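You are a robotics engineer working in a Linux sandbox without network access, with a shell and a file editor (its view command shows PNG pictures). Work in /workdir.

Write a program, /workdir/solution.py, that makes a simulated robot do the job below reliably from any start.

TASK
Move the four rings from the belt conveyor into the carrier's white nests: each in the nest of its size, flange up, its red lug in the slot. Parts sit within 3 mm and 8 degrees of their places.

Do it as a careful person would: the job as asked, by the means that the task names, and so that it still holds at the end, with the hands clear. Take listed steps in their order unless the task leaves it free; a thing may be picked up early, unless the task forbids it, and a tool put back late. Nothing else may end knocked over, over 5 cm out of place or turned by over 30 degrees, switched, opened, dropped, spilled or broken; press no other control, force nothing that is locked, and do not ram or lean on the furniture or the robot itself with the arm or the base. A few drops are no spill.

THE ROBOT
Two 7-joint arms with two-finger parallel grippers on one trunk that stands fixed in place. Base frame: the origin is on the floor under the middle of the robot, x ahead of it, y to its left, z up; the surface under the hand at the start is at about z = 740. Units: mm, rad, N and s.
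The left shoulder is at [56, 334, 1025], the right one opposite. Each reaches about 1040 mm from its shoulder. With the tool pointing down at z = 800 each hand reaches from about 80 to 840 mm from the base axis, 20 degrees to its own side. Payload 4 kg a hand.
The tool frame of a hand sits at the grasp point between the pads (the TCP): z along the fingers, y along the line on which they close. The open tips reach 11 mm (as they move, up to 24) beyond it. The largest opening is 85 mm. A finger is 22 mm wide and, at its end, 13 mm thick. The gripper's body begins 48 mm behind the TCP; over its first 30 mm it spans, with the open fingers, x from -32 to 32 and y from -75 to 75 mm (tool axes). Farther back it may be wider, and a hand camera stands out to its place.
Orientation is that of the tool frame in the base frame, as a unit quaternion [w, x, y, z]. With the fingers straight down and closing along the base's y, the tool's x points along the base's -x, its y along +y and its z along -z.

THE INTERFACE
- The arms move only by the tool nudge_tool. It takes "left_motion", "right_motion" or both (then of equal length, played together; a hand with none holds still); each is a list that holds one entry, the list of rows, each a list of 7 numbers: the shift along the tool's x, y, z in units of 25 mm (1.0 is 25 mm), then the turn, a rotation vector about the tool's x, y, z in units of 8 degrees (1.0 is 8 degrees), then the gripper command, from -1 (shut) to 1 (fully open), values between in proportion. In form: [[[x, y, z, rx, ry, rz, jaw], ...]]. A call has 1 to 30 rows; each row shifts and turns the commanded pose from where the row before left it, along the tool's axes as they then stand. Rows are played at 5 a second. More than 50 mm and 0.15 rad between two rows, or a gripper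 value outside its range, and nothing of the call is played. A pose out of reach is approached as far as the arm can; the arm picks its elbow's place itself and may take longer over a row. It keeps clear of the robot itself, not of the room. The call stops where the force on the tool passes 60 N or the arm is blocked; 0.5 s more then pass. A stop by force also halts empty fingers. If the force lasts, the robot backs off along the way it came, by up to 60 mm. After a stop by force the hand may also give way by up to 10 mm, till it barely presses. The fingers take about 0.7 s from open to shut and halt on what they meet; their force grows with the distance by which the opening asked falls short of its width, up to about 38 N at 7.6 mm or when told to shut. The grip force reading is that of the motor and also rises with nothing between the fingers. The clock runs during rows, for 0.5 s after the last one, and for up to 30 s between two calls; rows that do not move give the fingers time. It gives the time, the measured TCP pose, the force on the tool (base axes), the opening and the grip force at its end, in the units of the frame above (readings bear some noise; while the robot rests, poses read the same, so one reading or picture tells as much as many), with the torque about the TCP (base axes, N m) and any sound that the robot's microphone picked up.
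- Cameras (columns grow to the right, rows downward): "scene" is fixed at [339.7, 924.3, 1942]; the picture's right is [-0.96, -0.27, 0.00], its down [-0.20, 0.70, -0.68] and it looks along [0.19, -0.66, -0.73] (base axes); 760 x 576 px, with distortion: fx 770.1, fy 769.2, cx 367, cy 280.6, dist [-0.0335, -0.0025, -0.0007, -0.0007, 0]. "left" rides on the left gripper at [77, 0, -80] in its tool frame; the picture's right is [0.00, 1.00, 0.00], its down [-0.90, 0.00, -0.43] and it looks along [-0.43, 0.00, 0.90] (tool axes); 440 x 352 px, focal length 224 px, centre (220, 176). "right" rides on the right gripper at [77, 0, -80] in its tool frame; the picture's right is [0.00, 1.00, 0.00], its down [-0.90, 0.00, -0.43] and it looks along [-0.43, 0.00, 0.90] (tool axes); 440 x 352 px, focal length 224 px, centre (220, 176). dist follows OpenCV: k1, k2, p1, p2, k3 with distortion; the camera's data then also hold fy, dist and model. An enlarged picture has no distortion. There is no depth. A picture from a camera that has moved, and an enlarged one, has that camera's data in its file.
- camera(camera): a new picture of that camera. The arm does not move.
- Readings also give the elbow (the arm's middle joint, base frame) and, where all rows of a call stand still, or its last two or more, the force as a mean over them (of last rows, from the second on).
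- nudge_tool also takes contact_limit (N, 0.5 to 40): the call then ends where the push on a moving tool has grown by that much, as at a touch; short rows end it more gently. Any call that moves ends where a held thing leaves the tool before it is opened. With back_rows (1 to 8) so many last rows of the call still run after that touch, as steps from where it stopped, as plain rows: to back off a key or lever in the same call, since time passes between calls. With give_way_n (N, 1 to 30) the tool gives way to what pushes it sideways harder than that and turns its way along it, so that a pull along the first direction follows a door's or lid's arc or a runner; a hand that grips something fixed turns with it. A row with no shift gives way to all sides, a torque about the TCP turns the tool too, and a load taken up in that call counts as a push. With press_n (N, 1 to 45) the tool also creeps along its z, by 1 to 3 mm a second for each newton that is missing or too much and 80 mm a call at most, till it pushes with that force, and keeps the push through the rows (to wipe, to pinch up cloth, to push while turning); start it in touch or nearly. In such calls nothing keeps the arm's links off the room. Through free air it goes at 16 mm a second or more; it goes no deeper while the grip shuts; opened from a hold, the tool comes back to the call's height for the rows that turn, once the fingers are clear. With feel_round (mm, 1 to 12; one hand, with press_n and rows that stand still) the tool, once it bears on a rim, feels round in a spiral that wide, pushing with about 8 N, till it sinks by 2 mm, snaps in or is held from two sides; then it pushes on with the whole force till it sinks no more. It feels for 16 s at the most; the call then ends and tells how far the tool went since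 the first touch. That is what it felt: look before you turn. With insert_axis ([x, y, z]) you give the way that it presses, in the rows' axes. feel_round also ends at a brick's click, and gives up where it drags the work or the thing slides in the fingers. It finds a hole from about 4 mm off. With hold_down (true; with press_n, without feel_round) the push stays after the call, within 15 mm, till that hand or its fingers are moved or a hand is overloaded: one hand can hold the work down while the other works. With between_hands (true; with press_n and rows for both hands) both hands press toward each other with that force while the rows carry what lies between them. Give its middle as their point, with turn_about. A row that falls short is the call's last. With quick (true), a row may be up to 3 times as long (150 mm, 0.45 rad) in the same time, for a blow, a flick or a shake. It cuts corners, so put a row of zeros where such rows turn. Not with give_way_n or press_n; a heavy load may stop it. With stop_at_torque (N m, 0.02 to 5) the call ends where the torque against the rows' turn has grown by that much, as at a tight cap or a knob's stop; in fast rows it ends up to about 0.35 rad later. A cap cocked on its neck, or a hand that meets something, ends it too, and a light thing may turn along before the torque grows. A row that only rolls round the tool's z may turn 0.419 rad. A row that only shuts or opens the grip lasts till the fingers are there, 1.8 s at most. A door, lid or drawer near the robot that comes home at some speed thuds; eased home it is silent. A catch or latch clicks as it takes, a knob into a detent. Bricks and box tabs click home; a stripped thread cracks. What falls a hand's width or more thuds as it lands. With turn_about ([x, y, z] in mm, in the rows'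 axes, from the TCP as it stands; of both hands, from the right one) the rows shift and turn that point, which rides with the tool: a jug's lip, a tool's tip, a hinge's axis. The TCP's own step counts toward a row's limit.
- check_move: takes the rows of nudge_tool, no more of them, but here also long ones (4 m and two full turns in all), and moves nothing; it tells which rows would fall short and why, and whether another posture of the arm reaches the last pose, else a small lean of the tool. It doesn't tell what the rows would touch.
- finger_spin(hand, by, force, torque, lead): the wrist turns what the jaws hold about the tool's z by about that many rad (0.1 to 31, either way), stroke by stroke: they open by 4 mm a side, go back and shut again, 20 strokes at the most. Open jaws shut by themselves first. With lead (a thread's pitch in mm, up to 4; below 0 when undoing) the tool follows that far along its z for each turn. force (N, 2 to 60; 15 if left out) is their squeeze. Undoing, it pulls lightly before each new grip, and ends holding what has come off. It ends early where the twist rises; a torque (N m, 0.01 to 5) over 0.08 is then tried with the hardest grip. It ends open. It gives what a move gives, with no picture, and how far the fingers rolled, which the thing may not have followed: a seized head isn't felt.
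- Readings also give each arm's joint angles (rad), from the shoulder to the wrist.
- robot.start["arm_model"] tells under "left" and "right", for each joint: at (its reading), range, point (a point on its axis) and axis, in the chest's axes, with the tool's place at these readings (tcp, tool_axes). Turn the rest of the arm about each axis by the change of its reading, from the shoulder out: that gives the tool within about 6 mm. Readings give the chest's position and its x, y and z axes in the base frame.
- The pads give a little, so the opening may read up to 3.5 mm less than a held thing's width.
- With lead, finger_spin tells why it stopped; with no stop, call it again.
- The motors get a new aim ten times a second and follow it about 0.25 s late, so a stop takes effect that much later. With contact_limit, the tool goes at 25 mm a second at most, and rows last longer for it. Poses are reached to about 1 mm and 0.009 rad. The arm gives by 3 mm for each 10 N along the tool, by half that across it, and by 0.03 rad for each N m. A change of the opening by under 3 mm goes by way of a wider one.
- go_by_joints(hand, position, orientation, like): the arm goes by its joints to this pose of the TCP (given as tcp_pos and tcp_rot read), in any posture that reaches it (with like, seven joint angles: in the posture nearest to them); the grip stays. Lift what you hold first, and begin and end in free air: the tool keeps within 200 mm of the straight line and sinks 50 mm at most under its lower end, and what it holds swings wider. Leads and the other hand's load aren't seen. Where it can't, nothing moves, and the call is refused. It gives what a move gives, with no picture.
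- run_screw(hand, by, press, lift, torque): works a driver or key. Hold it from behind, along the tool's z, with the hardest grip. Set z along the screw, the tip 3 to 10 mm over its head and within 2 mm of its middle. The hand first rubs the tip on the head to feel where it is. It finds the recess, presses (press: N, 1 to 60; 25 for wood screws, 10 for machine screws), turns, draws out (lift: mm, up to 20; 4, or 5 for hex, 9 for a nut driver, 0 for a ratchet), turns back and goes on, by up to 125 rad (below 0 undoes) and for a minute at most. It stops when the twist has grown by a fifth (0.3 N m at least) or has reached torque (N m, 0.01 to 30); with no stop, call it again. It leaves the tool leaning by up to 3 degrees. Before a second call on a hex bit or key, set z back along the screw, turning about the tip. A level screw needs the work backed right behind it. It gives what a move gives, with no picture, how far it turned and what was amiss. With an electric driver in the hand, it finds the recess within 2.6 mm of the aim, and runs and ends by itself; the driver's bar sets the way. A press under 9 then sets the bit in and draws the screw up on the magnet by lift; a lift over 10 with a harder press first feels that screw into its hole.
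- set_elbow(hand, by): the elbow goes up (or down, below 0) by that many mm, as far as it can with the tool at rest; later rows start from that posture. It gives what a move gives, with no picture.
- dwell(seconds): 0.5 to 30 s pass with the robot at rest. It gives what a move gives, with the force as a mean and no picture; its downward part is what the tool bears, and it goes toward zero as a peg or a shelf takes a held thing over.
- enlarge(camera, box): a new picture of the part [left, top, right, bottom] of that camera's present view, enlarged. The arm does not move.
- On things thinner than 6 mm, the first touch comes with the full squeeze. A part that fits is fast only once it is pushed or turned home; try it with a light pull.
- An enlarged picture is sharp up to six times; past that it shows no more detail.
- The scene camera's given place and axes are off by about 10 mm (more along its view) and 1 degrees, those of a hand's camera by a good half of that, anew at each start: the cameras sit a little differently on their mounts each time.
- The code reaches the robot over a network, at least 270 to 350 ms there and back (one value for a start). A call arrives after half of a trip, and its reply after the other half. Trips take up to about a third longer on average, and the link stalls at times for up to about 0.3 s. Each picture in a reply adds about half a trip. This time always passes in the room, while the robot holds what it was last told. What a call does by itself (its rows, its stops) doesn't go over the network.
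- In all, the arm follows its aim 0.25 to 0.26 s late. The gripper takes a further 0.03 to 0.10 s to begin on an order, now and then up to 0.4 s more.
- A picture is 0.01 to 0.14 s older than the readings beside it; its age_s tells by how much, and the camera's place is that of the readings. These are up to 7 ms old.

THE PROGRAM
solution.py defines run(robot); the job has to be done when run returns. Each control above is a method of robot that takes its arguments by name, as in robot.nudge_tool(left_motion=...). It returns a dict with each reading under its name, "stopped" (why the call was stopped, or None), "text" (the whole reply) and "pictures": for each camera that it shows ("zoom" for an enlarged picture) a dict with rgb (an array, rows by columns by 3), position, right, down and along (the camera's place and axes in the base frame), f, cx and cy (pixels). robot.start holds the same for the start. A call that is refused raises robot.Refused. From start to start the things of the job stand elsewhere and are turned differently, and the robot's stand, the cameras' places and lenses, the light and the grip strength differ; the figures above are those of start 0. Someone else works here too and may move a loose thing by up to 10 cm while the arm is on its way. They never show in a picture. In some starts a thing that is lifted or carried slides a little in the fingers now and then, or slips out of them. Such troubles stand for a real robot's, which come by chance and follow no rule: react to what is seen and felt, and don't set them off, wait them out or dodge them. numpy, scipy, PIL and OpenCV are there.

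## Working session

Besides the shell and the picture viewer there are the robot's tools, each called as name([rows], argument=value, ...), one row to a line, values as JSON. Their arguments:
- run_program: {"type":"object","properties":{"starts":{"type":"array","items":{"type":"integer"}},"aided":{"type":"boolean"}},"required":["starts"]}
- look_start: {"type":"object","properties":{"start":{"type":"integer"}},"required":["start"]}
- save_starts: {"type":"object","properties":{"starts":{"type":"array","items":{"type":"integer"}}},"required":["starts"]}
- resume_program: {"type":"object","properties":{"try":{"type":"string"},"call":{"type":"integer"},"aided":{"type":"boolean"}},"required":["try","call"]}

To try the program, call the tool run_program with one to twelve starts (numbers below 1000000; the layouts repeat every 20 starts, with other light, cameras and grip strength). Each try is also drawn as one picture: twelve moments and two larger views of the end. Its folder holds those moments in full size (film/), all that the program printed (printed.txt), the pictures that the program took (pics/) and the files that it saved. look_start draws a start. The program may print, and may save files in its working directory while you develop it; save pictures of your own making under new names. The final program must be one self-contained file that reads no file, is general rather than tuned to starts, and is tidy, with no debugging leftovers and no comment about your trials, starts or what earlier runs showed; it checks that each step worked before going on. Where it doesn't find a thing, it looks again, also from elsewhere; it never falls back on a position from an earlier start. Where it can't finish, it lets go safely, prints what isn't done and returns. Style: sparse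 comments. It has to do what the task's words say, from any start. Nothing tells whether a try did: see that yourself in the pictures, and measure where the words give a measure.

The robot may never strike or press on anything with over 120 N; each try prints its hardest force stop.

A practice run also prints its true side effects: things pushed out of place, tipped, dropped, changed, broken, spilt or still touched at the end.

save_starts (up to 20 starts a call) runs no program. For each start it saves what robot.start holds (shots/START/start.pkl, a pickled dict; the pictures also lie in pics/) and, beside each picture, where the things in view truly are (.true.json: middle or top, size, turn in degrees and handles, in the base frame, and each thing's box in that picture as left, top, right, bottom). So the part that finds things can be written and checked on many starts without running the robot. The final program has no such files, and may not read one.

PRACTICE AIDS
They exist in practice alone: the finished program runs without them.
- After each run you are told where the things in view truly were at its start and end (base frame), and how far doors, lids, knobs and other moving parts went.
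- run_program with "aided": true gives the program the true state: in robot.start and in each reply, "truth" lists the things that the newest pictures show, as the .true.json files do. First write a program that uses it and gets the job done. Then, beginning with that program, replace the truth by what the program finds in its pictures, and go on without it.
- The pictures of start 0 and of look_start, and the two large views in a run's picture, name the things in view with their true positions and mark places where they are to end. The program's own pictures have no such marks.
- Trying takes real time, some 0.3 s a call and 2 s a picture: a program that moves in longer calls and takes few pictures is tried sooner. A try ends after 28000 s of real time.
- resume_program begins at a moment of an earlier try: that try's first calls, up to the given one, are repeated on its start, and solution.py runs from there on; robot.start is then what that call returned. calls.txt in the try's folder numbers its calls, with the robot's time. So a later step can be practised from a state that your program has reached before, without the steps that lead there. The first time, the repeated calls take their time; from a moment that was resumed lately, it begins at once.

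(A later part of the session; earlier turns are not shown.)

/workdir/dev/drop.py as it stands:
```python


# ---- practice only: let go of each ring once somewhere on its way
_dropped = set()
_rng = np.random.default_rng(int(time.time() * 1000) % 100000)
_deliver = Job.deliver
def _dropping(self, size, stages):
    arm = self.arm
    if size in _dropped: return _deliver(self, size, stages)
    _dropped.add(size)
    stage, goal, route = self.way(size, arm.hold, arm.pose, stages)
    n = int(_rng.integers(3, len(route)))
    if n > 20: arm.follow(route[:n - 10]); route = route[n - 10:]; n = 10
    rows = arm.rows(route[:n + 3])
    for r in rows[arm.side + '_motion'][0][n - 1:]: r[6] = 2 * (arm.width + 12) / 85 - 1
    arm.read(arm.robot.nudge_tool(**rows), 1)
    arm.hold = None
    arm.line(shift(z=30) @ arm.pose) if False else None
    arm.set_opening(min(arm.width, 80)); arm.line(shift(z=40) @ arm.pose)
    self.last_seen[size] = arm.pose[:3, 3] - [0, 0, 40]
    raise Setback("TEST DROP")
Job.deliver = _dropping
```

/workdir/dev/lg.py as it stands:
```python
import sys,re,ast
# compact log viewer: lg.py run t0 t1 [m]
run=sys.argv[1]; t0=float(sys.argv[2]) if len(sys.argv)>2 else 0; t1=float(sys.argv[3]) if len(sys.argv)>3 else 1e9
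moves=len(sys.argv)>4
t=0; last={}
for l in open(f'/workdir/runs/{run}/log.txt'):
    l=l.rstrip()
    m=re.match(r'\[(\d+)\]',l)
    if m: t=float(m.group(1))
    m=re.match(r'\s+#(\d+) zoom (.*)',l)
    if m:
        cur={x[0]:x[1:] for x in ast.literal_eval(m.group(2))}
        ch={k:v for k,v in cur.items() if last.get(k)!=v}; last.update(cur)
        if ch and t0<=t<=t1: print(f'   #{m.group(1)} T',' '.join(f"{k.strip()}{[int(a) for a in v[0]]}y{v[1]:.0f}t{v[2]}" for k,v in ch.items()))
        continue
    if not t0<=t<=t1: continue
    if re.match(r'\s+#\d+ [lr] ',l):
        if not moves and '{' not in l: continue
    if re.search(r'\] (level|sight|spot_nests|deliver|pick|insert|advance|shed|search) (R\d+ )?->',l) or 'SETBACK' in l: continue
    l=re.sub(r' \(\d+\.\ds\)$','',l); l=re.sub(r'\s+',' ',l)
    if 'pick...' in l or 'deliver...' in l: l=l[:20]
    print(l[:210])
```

```bash
cd /workdir/dev; f() { python3 lg.py $1 $2 $3 $4 | grep -v "advance\.\.\.\|confirm ->\|search\.\.\.\|pick\.\.\.\|q0\.[0-4]\|q-0\|-> None" | cut -c1-170; echo; }; f 015_start20 232 262 m | head -16; f 015_start22 66 135 m | head -24;  f 015_start26 262 345 | head -40
```

```text
 #119 l 20r [397.7, 585.4, 983.8] F [-0.2, 0.5, 0.9] w 55.5 q [-0.2 0.4 0.6 1.7 -0.2 1.2 0.8]
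 #120 r 13r [544.3, -125.6, 937.6] F [0.1, 0.2, 0.4] w 84.9 q [ 0.5 0.4 0.1 1.8 0.2 0.7 -0.6]
   #122 T small lu[427, 128, 20]y66t84
[253] spot_rings R44 -> {3:q0.80(670.1,-18.7,833.9 yaw 110.2 tilt 0.2)c[670.1 -18.7 816.9], 2:q0.57(662.5,79.8,833.9 yaw -97.2 tilt 0.7)c[662.4 79.6 816.9]}
[253] locate R45 -> q0.90(503.9,-49.5,783.5 yaw 2.9 tilt 2.2)c[503.4 -49.1 766.5]
 #129 r 3r [451.4, -123.1, 939.8] F [0.4, 0.4, -0.1] w 84.9 q [ 0.7 0.3 0.1 2. 0.3 0.6 -0.8]

[68] locate R17 -> q0.80(629.7,-446.1,849.4 yaw 94.0 tilt 0.6)c[ 629.9 -446.2 832.4]
[68] way -> ((), (454.0,-51.7,802.6 yaw 46.5 tilt 179.3), [41 items])
 #39 r 10r [498.4, -446.3, 852.2] F [0.3, -0.7, 0.4] w 50.2 q [-0.3 0.6 -0.1 1.8 0.1 0.8 2.2] {'heard': 'thud'}
 #40 r 2r [498.3, -446.2, 852.2] F [-0.3, -0.2, 0.8] w 50.2 q [-0.3 0.6 -0.1 1.8 0.1 0.8 2.2] {'heard': 'thud, thud'}
 #41 r 3r [496.7, -445.5, 893.5] F [0.3, 0.0, 0.3] w 50.2 q [-0.4 0.5 -0.1 1.7 0.1 0.9 2.2]
>>> smallest ring: TEST DROP
 #42 r 18r [495.9, -451.6, 938.4] F [-1.2, -0.1, 0.9] w 84.8 q [-0.1 0.3 0.3 2. -0.4 0.6 0.7]
   #44 T smallest[250, -571, 17]y37t84
[83] locate R19 -> q0.55(495.0,-323.0,767.8 yaw 39.0 tilt 117.2)c[ 495.3 -307.9 775.6]
[83] locate R20 -> q0.56(493.7,-320.1,752.3 yaw 37.3 tilt 115.9)c[ 493.9 -304.8 759.7]
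[83] hunt R23 -> q0.55(495.0,-323.0,767.8 yaw 39.0 tilt 117.2)c[ 495.3 -307.9 775.6]
 #49 r 6r [422.2, -312.3, 867.1] F [0.0, -0.4, 0.5] w 84.8 q [ 0.3 0.3 0.3 2.2 -0.2 0.4 0.1]
 #52 r 5r [436.7, -434.9, 940.0] F [-1.0, -0.1, -0.5] w 84.8 q [-0.1 0.1 0.3 2.2 -0.4 0.5 0.7]
 #59 r 1r [463.4, -442.4, 935.8] F [0.0, -0.2, 0.2] w 84.8 q [-0.1 0.2 0.3 2.1 -0.4 0.5 0.7]
[122] locate R31 -> q0.56(516.2,-305.7,780.8 yaw -44.6 tilt 88.6)c[ 499.2 -305.7 780.4]
[122] locate R35 -> q0.50(561.6,-503.2,763.1 yaw -22.6 tilt 103.8)c[ 578.1 -502.5 767.1]
[122] hunt R36 -> q0.56(516.2,-305.7,780.8 yaw -44.6 tilt 88.6)c[ 499.2 -305.7 780.4]
 #66 r 5r [465.3, -320.1, 867.8] F [-0.1, 0.5, -0.1] w 84.8 q [ 0.3 0.4 0.3 2.1 -0.3 0.5 0.2]

   #139 T smallest[457, 100, 769]y-1t0 large lu[445, 43, 776]y58t161
[270] locate R50 -> q0.88(453.6,101.5,785.2 yaw -1.5 tilt 1.7)c[453.4 101. 768.2]
[270] locate R51 -> q0.55(442.4,37.1,757.9 yaw 58.5 tilt 161.2)c[441.2 42.5 773.9]
[270] hunt R56 -> q0.55(442.4,37.1,757.9 yaw 58.5 tilt 161.2)c[441.2 42.5 773.9]
[288] locate R57 -> q0.73(444.9,37.1,758.1 yaw 57.3 tilt 161.6)c[443.6 42.3 774.3]
[288] plan -> left cost 4.1 w44.0 o60 hold(-2.0,2.0,-35.8 yaw 135.0 tilt 36.0) tool(442.7,45.5,793.0 yaw -77.5 tilt 162.3)
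[296] locate R58 -> q0.77(444.6,37.2,760.5 yaw 117.0 tilt 160.9)c[443.2 42.6 776.6]
[296] plan -> left cost 2.8 w44.0 o60 hold(-2.7,-0.7,-35.8 yaw -165.0 tilt 36.0) tool(442.3,45.9,795.3 yaw -77.8 tilt 163.0)
[296] way -> ((1.47, 1.75), (621.8,166.1,836.2 yaw -100.0 tilt 136.0), [20 items])
[305] locate R59 -> q0.66(444.7,37.0,760.4 yaw 107.7 tilt 160.7)c[443.3 42.4 776.5]
   #157 T large lu[444, 44, 791]y58t161
   #159 T large lu[444, 43, 806]y58t161
[317] locate R61 -> q0.51(444.1,36.7,791.6 yaw 62.2 tilt 160.3)c[442.8 42.3 807.6]
>>> large ring: it can't be made out between the fingers
   #161 T large lu[445, 43, 822]y58t161
   #163 T large lu[445, 43, 837]y58t161
>>> large ring: it can't be made out between the fingers
[333] shed... ['2']
 #166 l 28r [442.7, 44.9, 795.6] F [-0.3, 0.1, 0.4] w 44.0 q [0.8 0.8 0. 1.5 0.2 1.1 0.5] 5 {'stopped': "stopped in row 21 (left hand): the force on the tool changed by a
   #171 T large lu[443, 43, 776]y58t161
```

```bash
cd /workdir/dev; wc -l p1_vision.py p2_arm.py p3_job.py harness.py drop.py; cat build.sh; ls ../runs | tail -30
```

```text
  613 p1_vision.py
  314 p2_arm.py
  568 p3_job.py
   85 harness.py
   22 drop.py
 1602 total
#!/bin/bash
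cd /workdir/dev; cat p1_vision.py p2_arm.py p3_job.py > core.py
if [ "$1" = final ]; then cp core.py ../solution.py; elif [ "$1" = drop ]; then cat core.py harness.py drop.py > ../solution.py; else cat core.py harness.py > ../solution.py; fi
python3 -m pyflakes core.py 2>/dev/null; python3 -c "import core"
011_start13
011_start5
011_start6
011_start8
011_start9
012_start11
012_start2
012_start5
012_start6
012_start8
012_start9
013_start14
013_start15
013_start16
013_start17
013_start18
013_start19
014_start14
015_start20
015_start21
015_start22
015_start23
015_start24
015_start25
015_start26
015_start27
015_start28
015_start29
015_start30
015_start31
```

```bash
cd /workdir/dev; cat p1_vision.py
```

```text
"""Load the four lugged rings from the belt conveyor into the carrier's nests.

Parts are found by fitting edge models to the hand cameras' pictures. Poses are 4 x 4 matrices
in the base frame (mm). A ring's or a nest's frame has its origin in the middle of the top face,
z up and x toward the lug or the slot. Sizes are numbered 0 (smallest) to 3.
"""
import contextlib
import functools
import itertools
import operator
from collections import namedtuple

import cv2
import numpy as np
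from numpy.lib.stride_tricks import sliding_window_view
from scipy.ndimage import map_coordinates, maximum_filter
from scipy.optimize import least_squares
from scipy.spatial.distance import cdist
from scipy.spatial.transform import Rotation

NAMES = ("smallest", "small", "large", "largest")
TABLE = 740.0
BELT = TABLE + 60.0
PLATE = TABLE + 12.0
NEST_HEIGHT = 10.5
NEST_TOP = PLATE + NEST_HEIGHT
RING_HEIGHT = 34.0
FLANGE = 4.0
DEG = np.pi / 180

Fit = namedtuple("Fit", "pose quality merit points pixels normals")
merit_of = operator.attrgetter("merit")


# ---------------------------------------------------------------- poses

def shift(x=0.0, y=0.0, z=0.0):
    pose = np.eye(4)
    pose[:3, 3] = x, y, z
    return pose


def turn(x=0.0, y=0.0, z=0.0):
    pose = np.eye(4)
    pose[:3, :3] = Rotation.from_rotvec([x, y, z]).as_matrix()
    return pose


def step_pose(step):
    return shift(*step[:3]) @ turn(*step[3:])


def step_between(a, b):
    change = inv(a) @ b
    return np.r_[change[:3, 3], Rotation.from_matrix(change[:3, :3]).as_rotvec()]


def inv(pose):
    return np.linalg.inv(pose)


def apply(pose, points):
    return np.asarray(points) @ pose[:3, :3].T + pose[:3, 3]


def apply_each(poses, points):
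    return points @ np.swapaxes(poses[:, :3, :3], 1, 2) + poses[:, None, :3, 3]


def upright(x, y, z, yaw):
    return shift(x, y, z) @ turn(z=yaw)


def yaw_of(pose):
    return np.arctan2(pose[..., 1, 0] - pose[..., 0, 1], pose[..., 0, 0] + pose[..., 1, 1])


def tilt_of(pose):
    return np.arccos(np.clip(pose[..., 2, 2], -1, 1))


def wrap(angle):
    return (angle + np.pi) % (2 * np.pi) - np.pi


def at_height(pose, z):
    return shift(z=z - pose[2, 3]) @ pose


def apart(a, b):
    return np.linalg.norm(a[..., :2, 3] - b[..., :2, 3], axis=-1)


def angle_between(a, b):
    return np.arccos(np.clip(((a[..., :3, :3] * b[..., :3, :3]).sum((-1, -2)) - 1) / 2, -1, 1))


def unit(vectors):
    return vectors / (np.linalg.norm(vectors, axis=-1, keepdims=True) + 1e-9)


def corners(xs, ys, zs):
    return np.array(list(itertools.product(xs, ys, zs)), float)


DOWN = turn(x=np.pi)
MOUNT = shift(77, 0, -80) @ turn(y=-25.5 * DEG) @ turn(z=np.pi / 2)


def tip_reach(width):
    """How far the finger tips stand beyond the TCP at this opening."""
    return 57.15 * np.sqrt(1 - (width / 114.3 - 0.11) ** 2) - 33.2


# ---------------------------------------------------------------- edge models

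class Shape:
    def __init__(self):
        self.points, self.tangents = np.zeros((0, 3)), np.zeros((0, 3))

    def add(self, points, tangents):
        self.points = np.vstack([self.points, points])
        self.tangents = np.vstack([self.tangents, tangents])

    def add_circle(self, radius, z, gap, count=48):
        edge = np.arcsin(gap / radius)
        a = np.linspace(edge, 2 * np.pi - edge, count)
        self.add(np.c_[radius * np.cos(a), radius * np.sin(a), np.full(count, z)],
                 np.c_[-np.sin(a), np.cos(a), np.zeros(count)])

    def add_line(self, a, b, count=5):
        a, b = np.array(a, float), np.array(b, float)
        self.add(a + np.outer(np.linspace(0.2, 0.8, count), b - a),
                 np.tile((b - a) / np.linalg.norm(b - a), (count, 1)))

    def outline(self, eye):
        return self.points, self.tangents

    def edges(self, eye, part=None):
        """The edge points that the shape itself doesn't hide from eye, with their tangents."""
        points, tangents = part or self.outline(eye)
        rays = eye - points
        rays /= np.linalg.norm(rays, axis=1)[:, None]
        along = np.r_[0.4, 0.8, 1.3, 2:66:1.5]
        seen = ~self.inside(points[:, None] + rays[:, None] * along[:, None]).any(1)
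        return points[seen], tangents[seen]


class Nest(Shape):
    def __init__(self, size):
        super().__init__()
        self.bore, self.radius, self.slot, self.chamfer = 16.5 + 3 * size, 24.6 + 3 * size, 4.0, 1.0
        for radius, z in ((self.radius, 0), (self.bore, -self.chamfer)):
            self.add_circle(radius, z, 6.5)
            self.add_circle(radius, -NEST_HEIGHT, 6.5, 32)
        for y, z in itertools.product((-self.slot, self.slot), (-self.chamfer, -NEST_HEIGHT)):
            self.add_line((self.bore, y, z), (self.radius - 0.5, y, z), 6)

    def inside(self, q):
        x, y, z = np.moveaxis(q, -1, 0)
        r, cut = np.hypot(x, y), np.maximum(0, z + self.chamfer) + 0.15
        wall = (r < self.radius - 0.15) & (r > self.bore + cut) & (z < -0.15)
        return wall & ~((x > 0) & (abs(y) < self.slot + cut))


class Ring(Shape):
    def __init__(self, size, lugged=True):
        super().__init__()
        self.bore, self.hollow, self.body, self.radius = (r + 3.0 * size for r in (10, 12, 16, 19))
        self.lug, self.lug_half = (self.radius + 2.75) * lugged, 3.45
        self.cap = np.array([self.radius - 0.4, 0, -0.8])
        foot, cap_end, gap = 0.2 - RING_HEIGHT, self.radius - 3.85, 5 if lugged else 1
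        self.add_circle(self.radius - 0.1, -0.2, gap)
        self.add_circle(self.bore + 0.1, 0, 1, 36)
        self.face = self.points, self.tangents
        self.add_circle(self.radius, -FLANGE, gap, 40)
        self.add_circle(self.bore, -FLANGE, 1, 30)
        self.add_circle(self.body + 0.2, -FLANGE - 0.2, gap, 30)
        self.add_circle(self.body - 0.1, foot + 0.7, gap)
        self.add_circle(self.hollow, -RING_HEIGHT, 1, 36)
        plain = len(self.points)
        if lugged:
            for side in (-1, 1):
                self.add_line((self.lug, side * self.lug_half, 0), (self.lug, side * self.lug_half, foot - 4), 10)
                self.add_line((self.body, side * self.lug_half, 0), (self.body, side * self.lug_half, foot - 4), 6)
                self.add_line((cap_end, side * 3.35, 0.1), (self.lug, side * 3.35, 0.1))
                self.add_line((self.body, side * self.lug_half, foot), (self.lug, side * self.lug_half, foot), 3)
            for x, z in ((self.lug, foot), (cap_end, 0.1)):
                self.add_line((x, -self.lug_half, z), (x, self.lug_half, z), 6)
        self.rib = self.points[plain:], self.tangents[plain:]

    def outline(self, eye):
        distance = np.hypot(eye[0], eye[1])
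        if distance < self.radius + 10:
            return self.points, self.tangents
        r = np.tile(np.r_[np.full(10, self.body), self.radius, self.radius], 2)
        z = np.tile(np.r_[np.linspace(-31, -7, 10), -2.8, -1.2], 2)
        a = np.arctan2(eye[1], eye[0]) + np.repeat([-1, 1], 12) * np.arccos(r / distance)
        limbs = np.c_[r * np.cos(a), r * np.sin(a), z]
        return np.vstack([self.points, limbs]), np.vstack([self.tangents, np.tile([0, 0, 1], (24, 1))])

    def inside(self, q):
        x, y, z = np.moveaxis(q, -1, 0)
        r = np.hypot(x, y)
        lug = (x > 0) & (x < self.lug - 0.15) & (abs(y) < self.lug_half - 0.2)
        flange = (r < self.radius - 0.25) & (r > self.bore + 0.25) & (z > 0.15 - FLANGE)
        wall = ((r < self.body - 0.25) | lug) & (r > self.hollow + 0.25)
        return (wall | flange) & (z < -0.15) & (z > 0.4 - RING_HEIGHT)


NESTS = [Nest(size) for size in range(4)]
RINGS = [Ring(size) for size in range(4)]
BUSHES = [Ring(size, lugged=False) for size in range(4)]
MIDDLE = np.array([0, 0, -RING_HEIGHT / 2])


# ---------------------------------------------------------------- pictures

class View:
    """A hand camera's picture with the camera's pose; what the fingers cover is masked."""

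    def __init__(self, picture, tool, mount, width):
        self.rgb = np.asarray(picture["rgb"], np.float32)
        self.f, self.centre = picture["f"], np.array([picture["cx"], picture["cy"]]) - 0.5
        self.tool, self.pose = tool, tool @ mount
        self.eye = self.pose[:3, 3]
        self.tensors = {}
        self.mask = np.zeros(self.rgb.shape[:2], np.uint8)
        self.explained = self.mask.copy()
        tip, half = tip_reach(width), width / 2 + 0.5
        for side in (-1, 1):
            self.cover(apply(tool, corners((-12, 12), (side * half, side * (half + 15)), (tip + 1, tip - 40))))
            self.cover(apply(tool, corners((-17, 17), (side * half, side * 75), (tip - 40, -75))))

    def cover(self, points):
        hull = cv2.convexHull(np.round(self.project(points)).astype(np.int32))
        cv2.fillConvexPoly(self.mask, hull, 1)

    def explain(self, shape, pose):
        """Mark the edges of a known thing, so that a search passes over them."""
        radius = int(np.ceil(2.2 * self.scale(pose[:3, 3])))
        for pixel in self.project(apply(pose, shape.edges(apply(inv(pose), self.eye))[0])):
            cv2.circle(self.explained, tuple(np.round(pixel).astype(int).tolist()), radius, 1, -1)

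    def project(self, points, camera=None):
        local = apply(inv(self.pose if camera is None else camera), points)
        return self.f * local[..., :2] / np.maximum(local[..., 2:], 1.0) + self.centre

    def ray(self, pixel):
        ray = self.pose[:3, :3] @ np.r_[(pixel - self.centre) / self.f, 1]
        return ray / np.linalg.norm(ray)

    def point_at(self, pixel, z):
        ray = self.ray(pixel)
        return self.eye + ray * (z - self.eye[2]) / min(ray[2], -1e-3)

    def scale(self, point):
        """Pixels per mm at this point."""
        return self.f / max((point - self.eye) @ self.pose[:3, 2], 20.0)

    def shows(self, pixels):
        rows, columns = self.mask.shape
        u, v = np.round(pixels[..., 0]).astype(int), np.round(pixels[..., 1]).astype(int)
        within = (u > 1) & (u < columns - 2) & (v > 1) & (v < rows - 2)
        return within & (self.mask[np.clip(v, 0, rows - 1), np.clip(u, 0, columns - 1)] == 0)

    @staticmethod
    def sample(image, pixels):
        return map_coordinates(image, [pixels[..., 1], pixels[..., 0]], order=1, mode="nearest")

    def edge_strength(self, pixels, normals, blur):
        """The colour gradient along the normals, less its part across them."""
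        blur = round(2 * max(blur, 1.0)) / 2
        if blur not in self.tensors:
            smooth = cv2.GaussianBlur(self.rgb, (0, 0), 0.8 * blur)
            gx, gy = (cv2.Sobel(smooth, -1, i, 1 - i) * blur / 8 for i in (1, 0))
            self.tensors[blur] = [(a * b).mean(2) for a, b in ((gx, gx), (gx, gy), (gy, gy))]
        xx, xy, yy = (self.sample(t, pixels) for t in self.tensors[blur])
        along = xx * normals[..., 0] ** 2 + 2 * xy * normals[..., 0] * normals[..., 1] + yy * normals[..., 1] ** 2
        return np.sqrt(np.maximum(along - 3 * (xx + yy - along), 0))

    def trace(self, points, tangents):
        pixels = self.project(points)
        ahead = self.project(points + 0.1 * tangents) - pixels
        ahead /= np.linalg.norm(ahead, axis=-1, keepdims=True) + 1e-9
        return pixels, ahead[..., ::-1] * [-1, 1]

    def red_spots(self):
        """Middle pixel and area of each red patch."""
        red = self.rgb[..., 0]
        mask = (red - self.rgb[..., 1:].max(2)) / (red + 25) > 0.3
        _, _, stats, middles = cv2.connectedComponentsWithStats(mask.astype(np.uint8))
        return [(m, s[4]) for m, s in zip(middles[1:], stats[1:]) if s[4] >= 4]


Match = namedtuple("Match", "points pixels normals offset found shown share")


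def shares(spots):
    """Weights for an outline's points (mm) that count crowded and coinciding edges only once."""
    return 1 / np.maximum(1 - cdist(spots, spots, "sqeuclidean") / 2.5 ** 2, 0).sum(1)


def match_edges(view, shape, pose, reach):
    """For each visible model point the picture's likeliest edge within reach pixels along its normal."""
    points, tangents = shape.edges(apply(inv(pose), view.eye))
    pixels, normals = view.trace(apply(pose, points), tangents @ pose[:3, :3].T)
    offsets = np.arange(-np.ceil(reach) - 1, np.ceil(reach) + 1.1, 0.5)
    profile = view.edge_strength(pixels[:, None] + normals[:, None] * offsets[:, None], normals[:, None], 1)
    before, here, after = profile[:, :-2], profile[:, 1:-1], profile[:, 2:]
    peaks = (here >= before) & (here > after) & (here > 2.0)
    merit = peaks * np.sqrt(here) * np.exp(-(offsets[1:-1] / reach) ** 2)
    best = np.arange(len(points)), merit.argmax(1)
    wide = np.pad(profile, ((0, 0), (1, 1)), "edge")
    low, high = wide[:, :-4][best], wide[:, 4:][best]
    bend = np.minimum(low + high - 2 * here[best], -1e-6)
    offset = offsets[1:-1][best[1]] + np.clip(0.5 * (low - high) / bend, -0.5, 0.5)
    shown = view.shows(pixels)
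    return Match(points, pixels + normals * offset[:, None], normals, offset, peaks.any(1) & shown, shown,
                 shares(pixels / view.scale(pose[:3, 3])))


def fit_shape(view, shape, guess, spread, reach=2.5):
    """Refine a pose on the picture's edges. spread: the guess's uncertainty along and about its axes.

    The quality is the share of the outline's length that is matched, in the direction where that is least.
    """
    pose, scale, firm = guess, view.scale(guess[:3, 3]), 1 / np.asarray(spread, float) ** 2
    for span in np.array([1, 0.75, 0.5, 0.35, 0.25, 0.25]) * reach * scale:
        span = max(span, 1.3)
        match = match_edges(view, shape, pose, span)
        if match.found.sum() < 25:
            return Fit(guess, 0.0, 0.0, None, None, None)
        points, pixels, normals, *_, share = (field[match.found] for field in match)
        for _ in range(4):
            relative = inv(view.pose) @ pose
            local = apply(relative, points)
            plane = local[:, :2] / local[:, 2:]
            error = ((view.f * plane + view.centre - pixels) * normals).sum(1)
            pull = (np.c_[normals, -(normals * plane).sum(1)] * view.f / local[:, 2:]) @ relative[:3, :3]
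            jacobian = np.c_[pull, np.cross(points, pull)]
            weight = 1.5 * share / (1 + (error / (0.4 * span)) ** 2) / max(1, span / 2) ** 2
            normal = jacobian.T @ (jacobian * weight[:, None]) + np.diag(firm)
            gradient = jacobian.T @ (weight * error) + firm * step_between(guess, pose)
            pose = pose @ step_pose(-np.linalg.solve(normal, gradient))
    tolerance = max(0.7, 0.4 * scale)
    match = match_edges(view, shape, pose, 1.5 * tolerance)
    good = match.found & (abs(match.offset) < tolerance)
    angles = np.arange(0, 180, 15) * DEG
    length = match.share * (np.c_[np.cos(angles), np.sin(angles)] @ match.normals.T) ** 4
    quality = (length @ good / (length @ np.where(match.shown, 1, 0.3) + 1e-9)).min()
    proof = match.share @ (good - 0.5 * (match.shown & ~good)) / (5 * shape.radius)
    return Fit(pose, quality, quality + proof, match.points[good], match.pixels[good], match.normals[good])


def best_fit(view, shape, guesses, spread, keep=3):
    """Rank many guesses by the edges under them and refine the best few."""
    guesses = np.asarray(guesses)
    blur = 0.8 * view.scale(guesses[0][:3, 3])

    def support(poses, points, tangents):
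        rotations = np.swapaxes(poses[:, :3, :3], 1, 2)
        pixels, normals = view.trace(points @ rotations + poses[:, None, :3, 3], tangents @ rotations)
        strength = view.edge_strength(pixels, normals, blur) * view.shows(pixels)
        return (strength / (strength + 5)).mean(1)

    if len(guesses) > 8 * keep:
        points, tangents = shape.edges(apply(inv(guesses.mean(0)), view.eye)) \
            if np.linalg.det(guesses.mean(0)) > 0.7 else shape.face
        guesses = guesses[np.argsort(-support(guesses, points, tangents))[:8 * keep]]
    merit = [support(g[None], *shape.edges(apply(inv(g), view.eye)))[0] for g in guesses]
    fits = [fit_shape(view, shape, guesses[i], spread) for i in np.argsort(merit)[::-1][:keep]]
    return max(fits, key=merit_of)


def spot_nests(view):
    """Empty nests in a wide picture, as {size: Fit}."""
    pitch = 1.5
    grid = np.stack(np.meshgrid(np.arange(150, 900, pitch), np.arange(-650, 650, pitch), [NEST_TOP],
                                indexing="ij"), -1)[:, :, 0]
    pixels, grey = view.project(grid), view.rgb.min(2)
    plan = view.sample(grey, pixels)
    radius = pitch * np.hypot(*np.mgrid[-27:28, -27:28])
    angles = np.arange(0, 360, 3) * DEG
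    found = []
    for size, nest in enumerate(NESTS):
        template = ((radius > nest.bore) & (radius < nest.radius)).astype(np.float32)
        score = np.pad(cv2.matchTemplate(plan, template, cv2.TM_CCOEFF_NORMED), 27) * view.shows(pixels)
        for i, j in np.argwhere((score == maximum_filter(score, 21)) & (score > 0.55)):
            rim = grid[i, j] + (nest.bore + 4) * np.c_[np.cos(angles), np.sin(angles), 0 * angles]
            rim = view.project(rim)
            level = view.sample(grey, rim)
            gap = np.where(view.shows(rim), np.roll(level, 1) + level + np.roll(level, -1), np.inf) / 3
            if np.median(level) < 110 or gap.min() > 0.75 * np.median(level):
                continue
            guess = upright(*grid[i, j], angles[gap.argmin()])
            fit = fit_shape(view, nest, guess, (5, 5, 3, 0.01, 0.01, 0.15))
            middle = view.sample(grey, view.project(fit.pose[None, :3, 3]))[0]
            if fit.quality > 0.5 and abs(fit.pose[2, 3] - NEST_TOP) < 14 and middle < 0.5 * np.median(level):
                found.append((size, fit))
    return distinct(found, lambda fit: fit.quality - abs(fit.pose[2, 3] - NEST_TOP) / 100)


def distinct(found, merit):
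    """The best fit for each size, no two of them in one place."""
    chosen = {}
    for size, fit in sorted(found, key=lambda item: -merit(item[1])):
        if size not in chosen and all(apart(fit.pose, other.pose) > 25 for other in chosen.values()):
            chosen[size] = fit
    return chosen


def on_cap(ring, orientations, places):
    """Ring poses, in every orientation, whose red cap lies at each of the places."""
    poses = np.repeat(np.asarray(orientations), len(places), 0)
    poses[:, :3, 3] = np.tile(places, (len(orientations), 1)) - poses[:, :3, :3] @ ring.cap
    return poses


YAWS = [turn(z=a * DEG) for a in range(0, 360, 4)]


def cap_spots(view):
    """Places that could be the red caps of rings standing on the belt."""
    caps = [(view.point_at(pixel, BELT + RING_HEIGHT - 0.8), area) for pixel, area in view.red_spots]
    return [cap for cap, area in caps if 12 < area / view.scale(cap) ** 2 < 130 and np.linalg.norm(cap - view.eye) < 450]


def spot_rings(view):
    """Rings that stand flange up on the belt, as {size: Fit}."""
    top, found = BELT + RING_HEIGHT, []
    for cap, (size, ring) in itertools.product(cap_spots(view), enumerate(RINGS)):
        fit = best_fit(view, ring, on_cap(ring, YAWS, [cap]), (4, 4, 2, 0.015, 0.015, 0.15), 2)
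        if fit.quality > 0.55 and abs(fit.pose[2, 3] - top) < 12:
            found.append((size, fit))
    return distinct(found, lambda fit: fit.quality - abs(fit.pose[2, 3] - top) / 100)


LOOSE = (8, 8, 8, 0.2, 0.2, 0.1)
PITCH = 1.5
RIM = 28
SLOPES = 16


@functools.lru_cache(maxsize=64)
def outlines(size, distance):
    """A ring's edges from every side: its attitudes, and each edge point's slope, row and column."""
    attitudes, lengths, marks = [], [], []
    for polar in np.arange(0, 181, 10) * DEG:
        tipped = turn(y=-polar) @ shift(*-MIDDLE)
        points, tangents = BUSHES[size].edges(apply(inv(tipped), [0, 0, distance]))
        ends = [apply(tipped, points + along * tangents) for along in (0, 1)]
        start, end = ((p[:, 0] + 1j * p[:, 1]) * distance / (distance - p[:, 2]) for p in ends)
        length = np.cumsum(shares(np.c_[start.real, start.imag]))
        picked = np.searchsorted(length, (np.arange(72) + 0.5) / 72 * length[-1])
        picked = picked[np.argsort(abs(np.sin(np.angle(end - start)[picked])))]
        for spin in np.linspace(0, 2 * np.pi, max(round(36 * np.sin(polar)), 1), endpoint=False):
            spots, slopes = start[picked] * np.exp(1j * spin) / PITCH, np.angle(end - start)[picked] + spin
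            attitudes.append(turn(z=spin) @ tipped)
            lengths.append(length[-1])
            marks.append([np.round(slopes / np.pi * SLOPES) % SLOPES, spots.imag + RIM, spots.real + RIM])
    marks = np.moveaxis(np.clip(np.round(marks), 0, 2 * RIM).astype(int), 1, 0)
    return np.array(attitudes), np.float32(lengths / np.mean(lengths)), marks


def scan(view, size, middle, span, keep=1):
    """The likeliest poses, in any attitude, of a ring within span of middle, as [(merit, pose)]."""
    sight = view.eye - middle
    distance = np.linalg.norm(sight)
    frame = shift(*middle) @ turn(z=np.arctan2(sight[1], sight[0])) @ turn(y=np.arccos(sight[2] / distance))
    half = round(span / PITCH)
    ticks = (np.arange(2 * (2 * (half + RIM) + 1)) - 2 * (half + RIM) - 0.5) * PITCH / 2
    pixels = view.project(apply(frame, np.stack([*np.meshgrid(ticks, ticks), np.zeros((len(ticks),) * 2)], -1)))
    scale = view.f / distance
    source = cv2.GaussianBlur(view.rgb, (0, 0), 0.35 * scale) if scale > 1.5 else view.rgb
    patch = cv2.remap(source, pixels.astype(np.float32), None, cv2.INTER_LINEAR, borderMode=cv2.BORDER_REPLICATE)
    patch = cv2.GaussianBlur(patch, (0, 0), 0.8)
    field = ((cv2.Sobel(patch, -1, 0, 1) / 8 - 1j * cv2.Sobel(patch, -1, 1, 0) / 8) ** 2).mean(2)
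    strength = np.sqrt(abs(field)) + 1e-3
    field *= view.shows(pixels) * (view.sample(view.explained, pixels) == 0) / (strength * (strength + 4))
    field = field.reshape(len(ticks) // 2, 2, -1, 2).mean((1, 3))
    maps = np.array([cv2.GaussianBlur((field * np.exp(-2j * np.pi * k / SLOPES)).real, (0, 0), 0.6)
                     for k in range(SLOPES)])
    windows = sliding_window_view((100 * maps).astype(np.int8), (2 * half + 1,) * 2, (1, 2))
    attitudes, lengths, marks = outlines(size, round(1.12 ** round(np.log(distance) / np.log(1.12))))
    thirds = windows[tuple(marks)].reshape(len(attitudes), 3, 24, -1).sum(2, dtype=np.int16)
    merit = (thirds.sum(1, dtype=np.int16) + 3 * thirds.min(1)) * (lengths[:, None] ** 0.4 / 14400)
    found = []
    for i in np.argsort(-merit.max(1)):
        row, column = divmod(merit[i].argmax(), 2 * half + 1)
        pose = frame @ shift((column - half) * PITCH, (row - half) * PITCH) @ attitudes[i]
        if all(pose[:3, 2] @ other[:3, 2] < 0.98 or apart(pose, other) > 6 for _, other in found):
            found.append((merit[i].max(), pose))
            if len(found) == keep:
                break
    return found


def cap_sign(view, ring, pose):
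    """Near 1 if red shows where the cap would be, -1 if it ought to and doesn't, else 0."""
    cap = apply(pose, ring.cap)
    pixel, scale = view.project(cap), view.scale(cap)
    miss = min((np.linalg.norm(spot - pixel) / scale for spot, area in view.red_spots
                if 4 < area / scale ** 2 < 200), default=np.inf)
    if miss < 5:
        return 1 - miss / 8
    return -float(view.shows(pixel) and view.ray(pixel) @ pose[:3, 2] < -0.3)


def find_lug(view, ring, pose):
    """The best Fit of the lugged ring for a pose whose turn about the ring's axis is unknown."""
    def evidence(turned):
        points, tangents = ring.edges(apply(inv(turned), view.eye), ring.rib)
        pixels, normals = view.trace(apply(turned, points), tangents @ turned[:3, :3].T)
        strength = view.edge_strength(pixels, normals, 0.6 * view.scale(pose[:3, 3]))[view.shows(pixels)]
        return (strength / (strength + 5) - 0.45).sum() / 10 + 2 * cap_sign(view, ring, turned)

    merits = np.array([evidence(pose @ yaw) for yaw in YAWS])
    peaks = [i for i in np.argsort(-merits) if merits[i] == maximum_filter(merits, 7, mode="wrap")[i]]
    return max((fit_ring(view, ring, pose @ YAWS[i]) for i in peaks[:3]), key=merit_of)


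def fit_ring(view, ring, guess):
    fit = fit_shape(view, ring, guess, LOOSE)
    sign = cap_sign(view, ring, fit.pose) if ring.lug else 0
    return fit._replace(quality=fit.quality + min(0.08 * sign, 0.25 * sign), merit=fit.merit + 0.3 * sign)


def polish(view, ring, fit, tries):
    """Shake a fit and refine it again, to get it off neighbouring edges."""
    chance = np.random.default_rng(0)
    for _ in range(tries):
        depth = chance.normal(0, 0.025) * (fit.pose[:3, 3] - view.eye)
        shaken = shift(*depth) @ fit.pose @ shift(*MIDDLE) @ turn(*chance.normal(0, (0.13, 0.13, 0.03))) @ shift(*-MIDDLE)
        fit = max(fit, fit_ring(view, ring, shaken), key=merit_of)
    return fit


def alike(a, b):
    return a[:3, 2] @ b[:3, 2] > 0.93 and np.linalg.norm(apply(a, MIDDLE) - apply(b, MIDDLE)) < 9


def locate(view, size, middle, plausible, guess=None):
    """The best Fit of a ring in any plausible attitude near middle, or None. One like the guess is favoured."""
    ring, bush, fits = RINGS[size], BUSHES[size], []
    if guess is not None:
        fits.append(polish(view, ring, fit_ring(view, ring, guess), 5))
        if fits[0].quality > 0.82 and plausible(fits[0].pose):
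            return fits[0]
    seeds = [pose for depth in (0.92, 1, 1.08)
             for _, pose in scan(view, size, view.eye + depth * (middle - view.eye), 20, 14)]
    rough = []
    for fit in sorted((fit_shape(view, bush, pose, LOOSE, 3.5) for pose in seeds), key=merit_of, reverse=True):
        rough += [] if any(alike(fit.pose, other.pose) for other in rough) else [fit]
    rough = sorted((polish(view, bush, fit, 6) for fit in rough[:8]), key=merit_of, reverse=True)
    rough = [fit.pose for fit in rough if plausible(fit.pose)][:3] + [fit.pose for fit in fits]
    fits += [polish(view, ring, find_lug(view, ring, pose), 6) for pose in rough]
    fits = [fit._replace(merit=fit.merit + 0.25 * (guess is not None and alike(fit.pose, guess))) for fit in fits]
    return max((fit for fit in fits if plausible(fit.pose)), key=merit_of, default=None)


def level(view, size, pose):
    """The pose set square on a floor, if the picture bears that out."""
    ring, flipped = RINGS[size], DOWN if pose[2, 2] < 0 else np.eye(4)
    if tilt_of(pose @ flipped) > 7 * DEG:
        return pose
    best, needed = pose, fit_shape(view, ring, pose, LOOSE).quality - 0.08
    for floor in (TABLE, PLATE, NEST_TOP, BELT):
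        z = floor + RING_HEIGHT * (pose[2, 2] > 0)
        if abs(z - pose[2, 3]) < 10:
            guess = upright(*view.point_at(view.project(pose[:3, 3]), z), yaw_of(pose @ flipped)) @ flipped
            fit = fit_shape(view, ring, guess, (3, 3, 0.05, 0.001, 0.001, 0.1))
            if fit.quality > needed:
                best, needed = upright(*fit.pose[:2, 3], z, yaw_of(fit.pose @ flipped)) @ flipped, fit.quality
    return best


def spot_belt(views, carrier):
    """The green belt that runs beside the carrier: its frame (y along it) and half its length."""
    def greenness(frame, across, along):
        points = apply(frame, corners(across, along, [0])).reshape(len(across), len(along), 3)
        pixels = [view.project(points) for view in views]
        shown = np.array([view.shows(p) for view, p in zip(views, pixels)])
        levels = np.array([view.sample(green, p) for view, green, p in zip(views, greens, pixels)])
        return (levels * shown).sum(0) / np.maximum(shown.sum(0), 1)

    greens = [np.clip((v.rgb[..., 1] - v.rgb[..., ::2].max(2)) / (v.rgb[..., 1] + 15), 0, 0.2) for v in views]
    across, along = np.arange(50.0, 330), np.arange(-700.0, 700, 5)
    edges = np.r_[[-1] * 9, 0, 0, [1] * 9, np.zeros(52), [1] * 9, 0, 0, [-1] * 9] / 18
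    found = []
    for angle in np.arange(-8, 8.1, 0.25) * DEG:
        frame = at_height(carrier, BELT) @ turn(z=angle)
        contrast = np.convolve(greenness(frame, across, along[::4]).sum(1) * 20, edges, "same")
        found.append((contrast.max(), frame @ shift(x=across[contrast.argmax()] - 0.5)))
    contrast, frame = max(found, key=lambda item: item[0])
    profile = greenness(frame, (-30, 0, 30, -42, 42), along)
    on_belt = along[np.convolve(profile[:3].max(0) - profile[3:].mean(0) > 0.06, np.ones(5), "same") > 3]
    if contrast < 20 or len(on_belt) < 60:
        return None
    return frame @ shift(y=(on_belt[0] + on_belt[-1]) / 2), (on_belt[-1] - on_belt[0]) / 2


def spot_barrier(views, belt):
    """How far along the belt the light barrier's red reflector stands, or None. It is larger than a ring's cap."""
    found = [(np.inf, None)]
    for view in views:
        for pixel, area in view.red_spots:
            place = view.point_at(pixel, BELT + 16)
            x, y, _ = apply(inv(belt), place)
            if abs(abs(x) - 46) < 14 and area / view.scale(place) ** 2 > 115:
                found.append((np.linalg.norm(place - view.eye), y))
    return min(found, key=lambda item: item[0])[1]
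```

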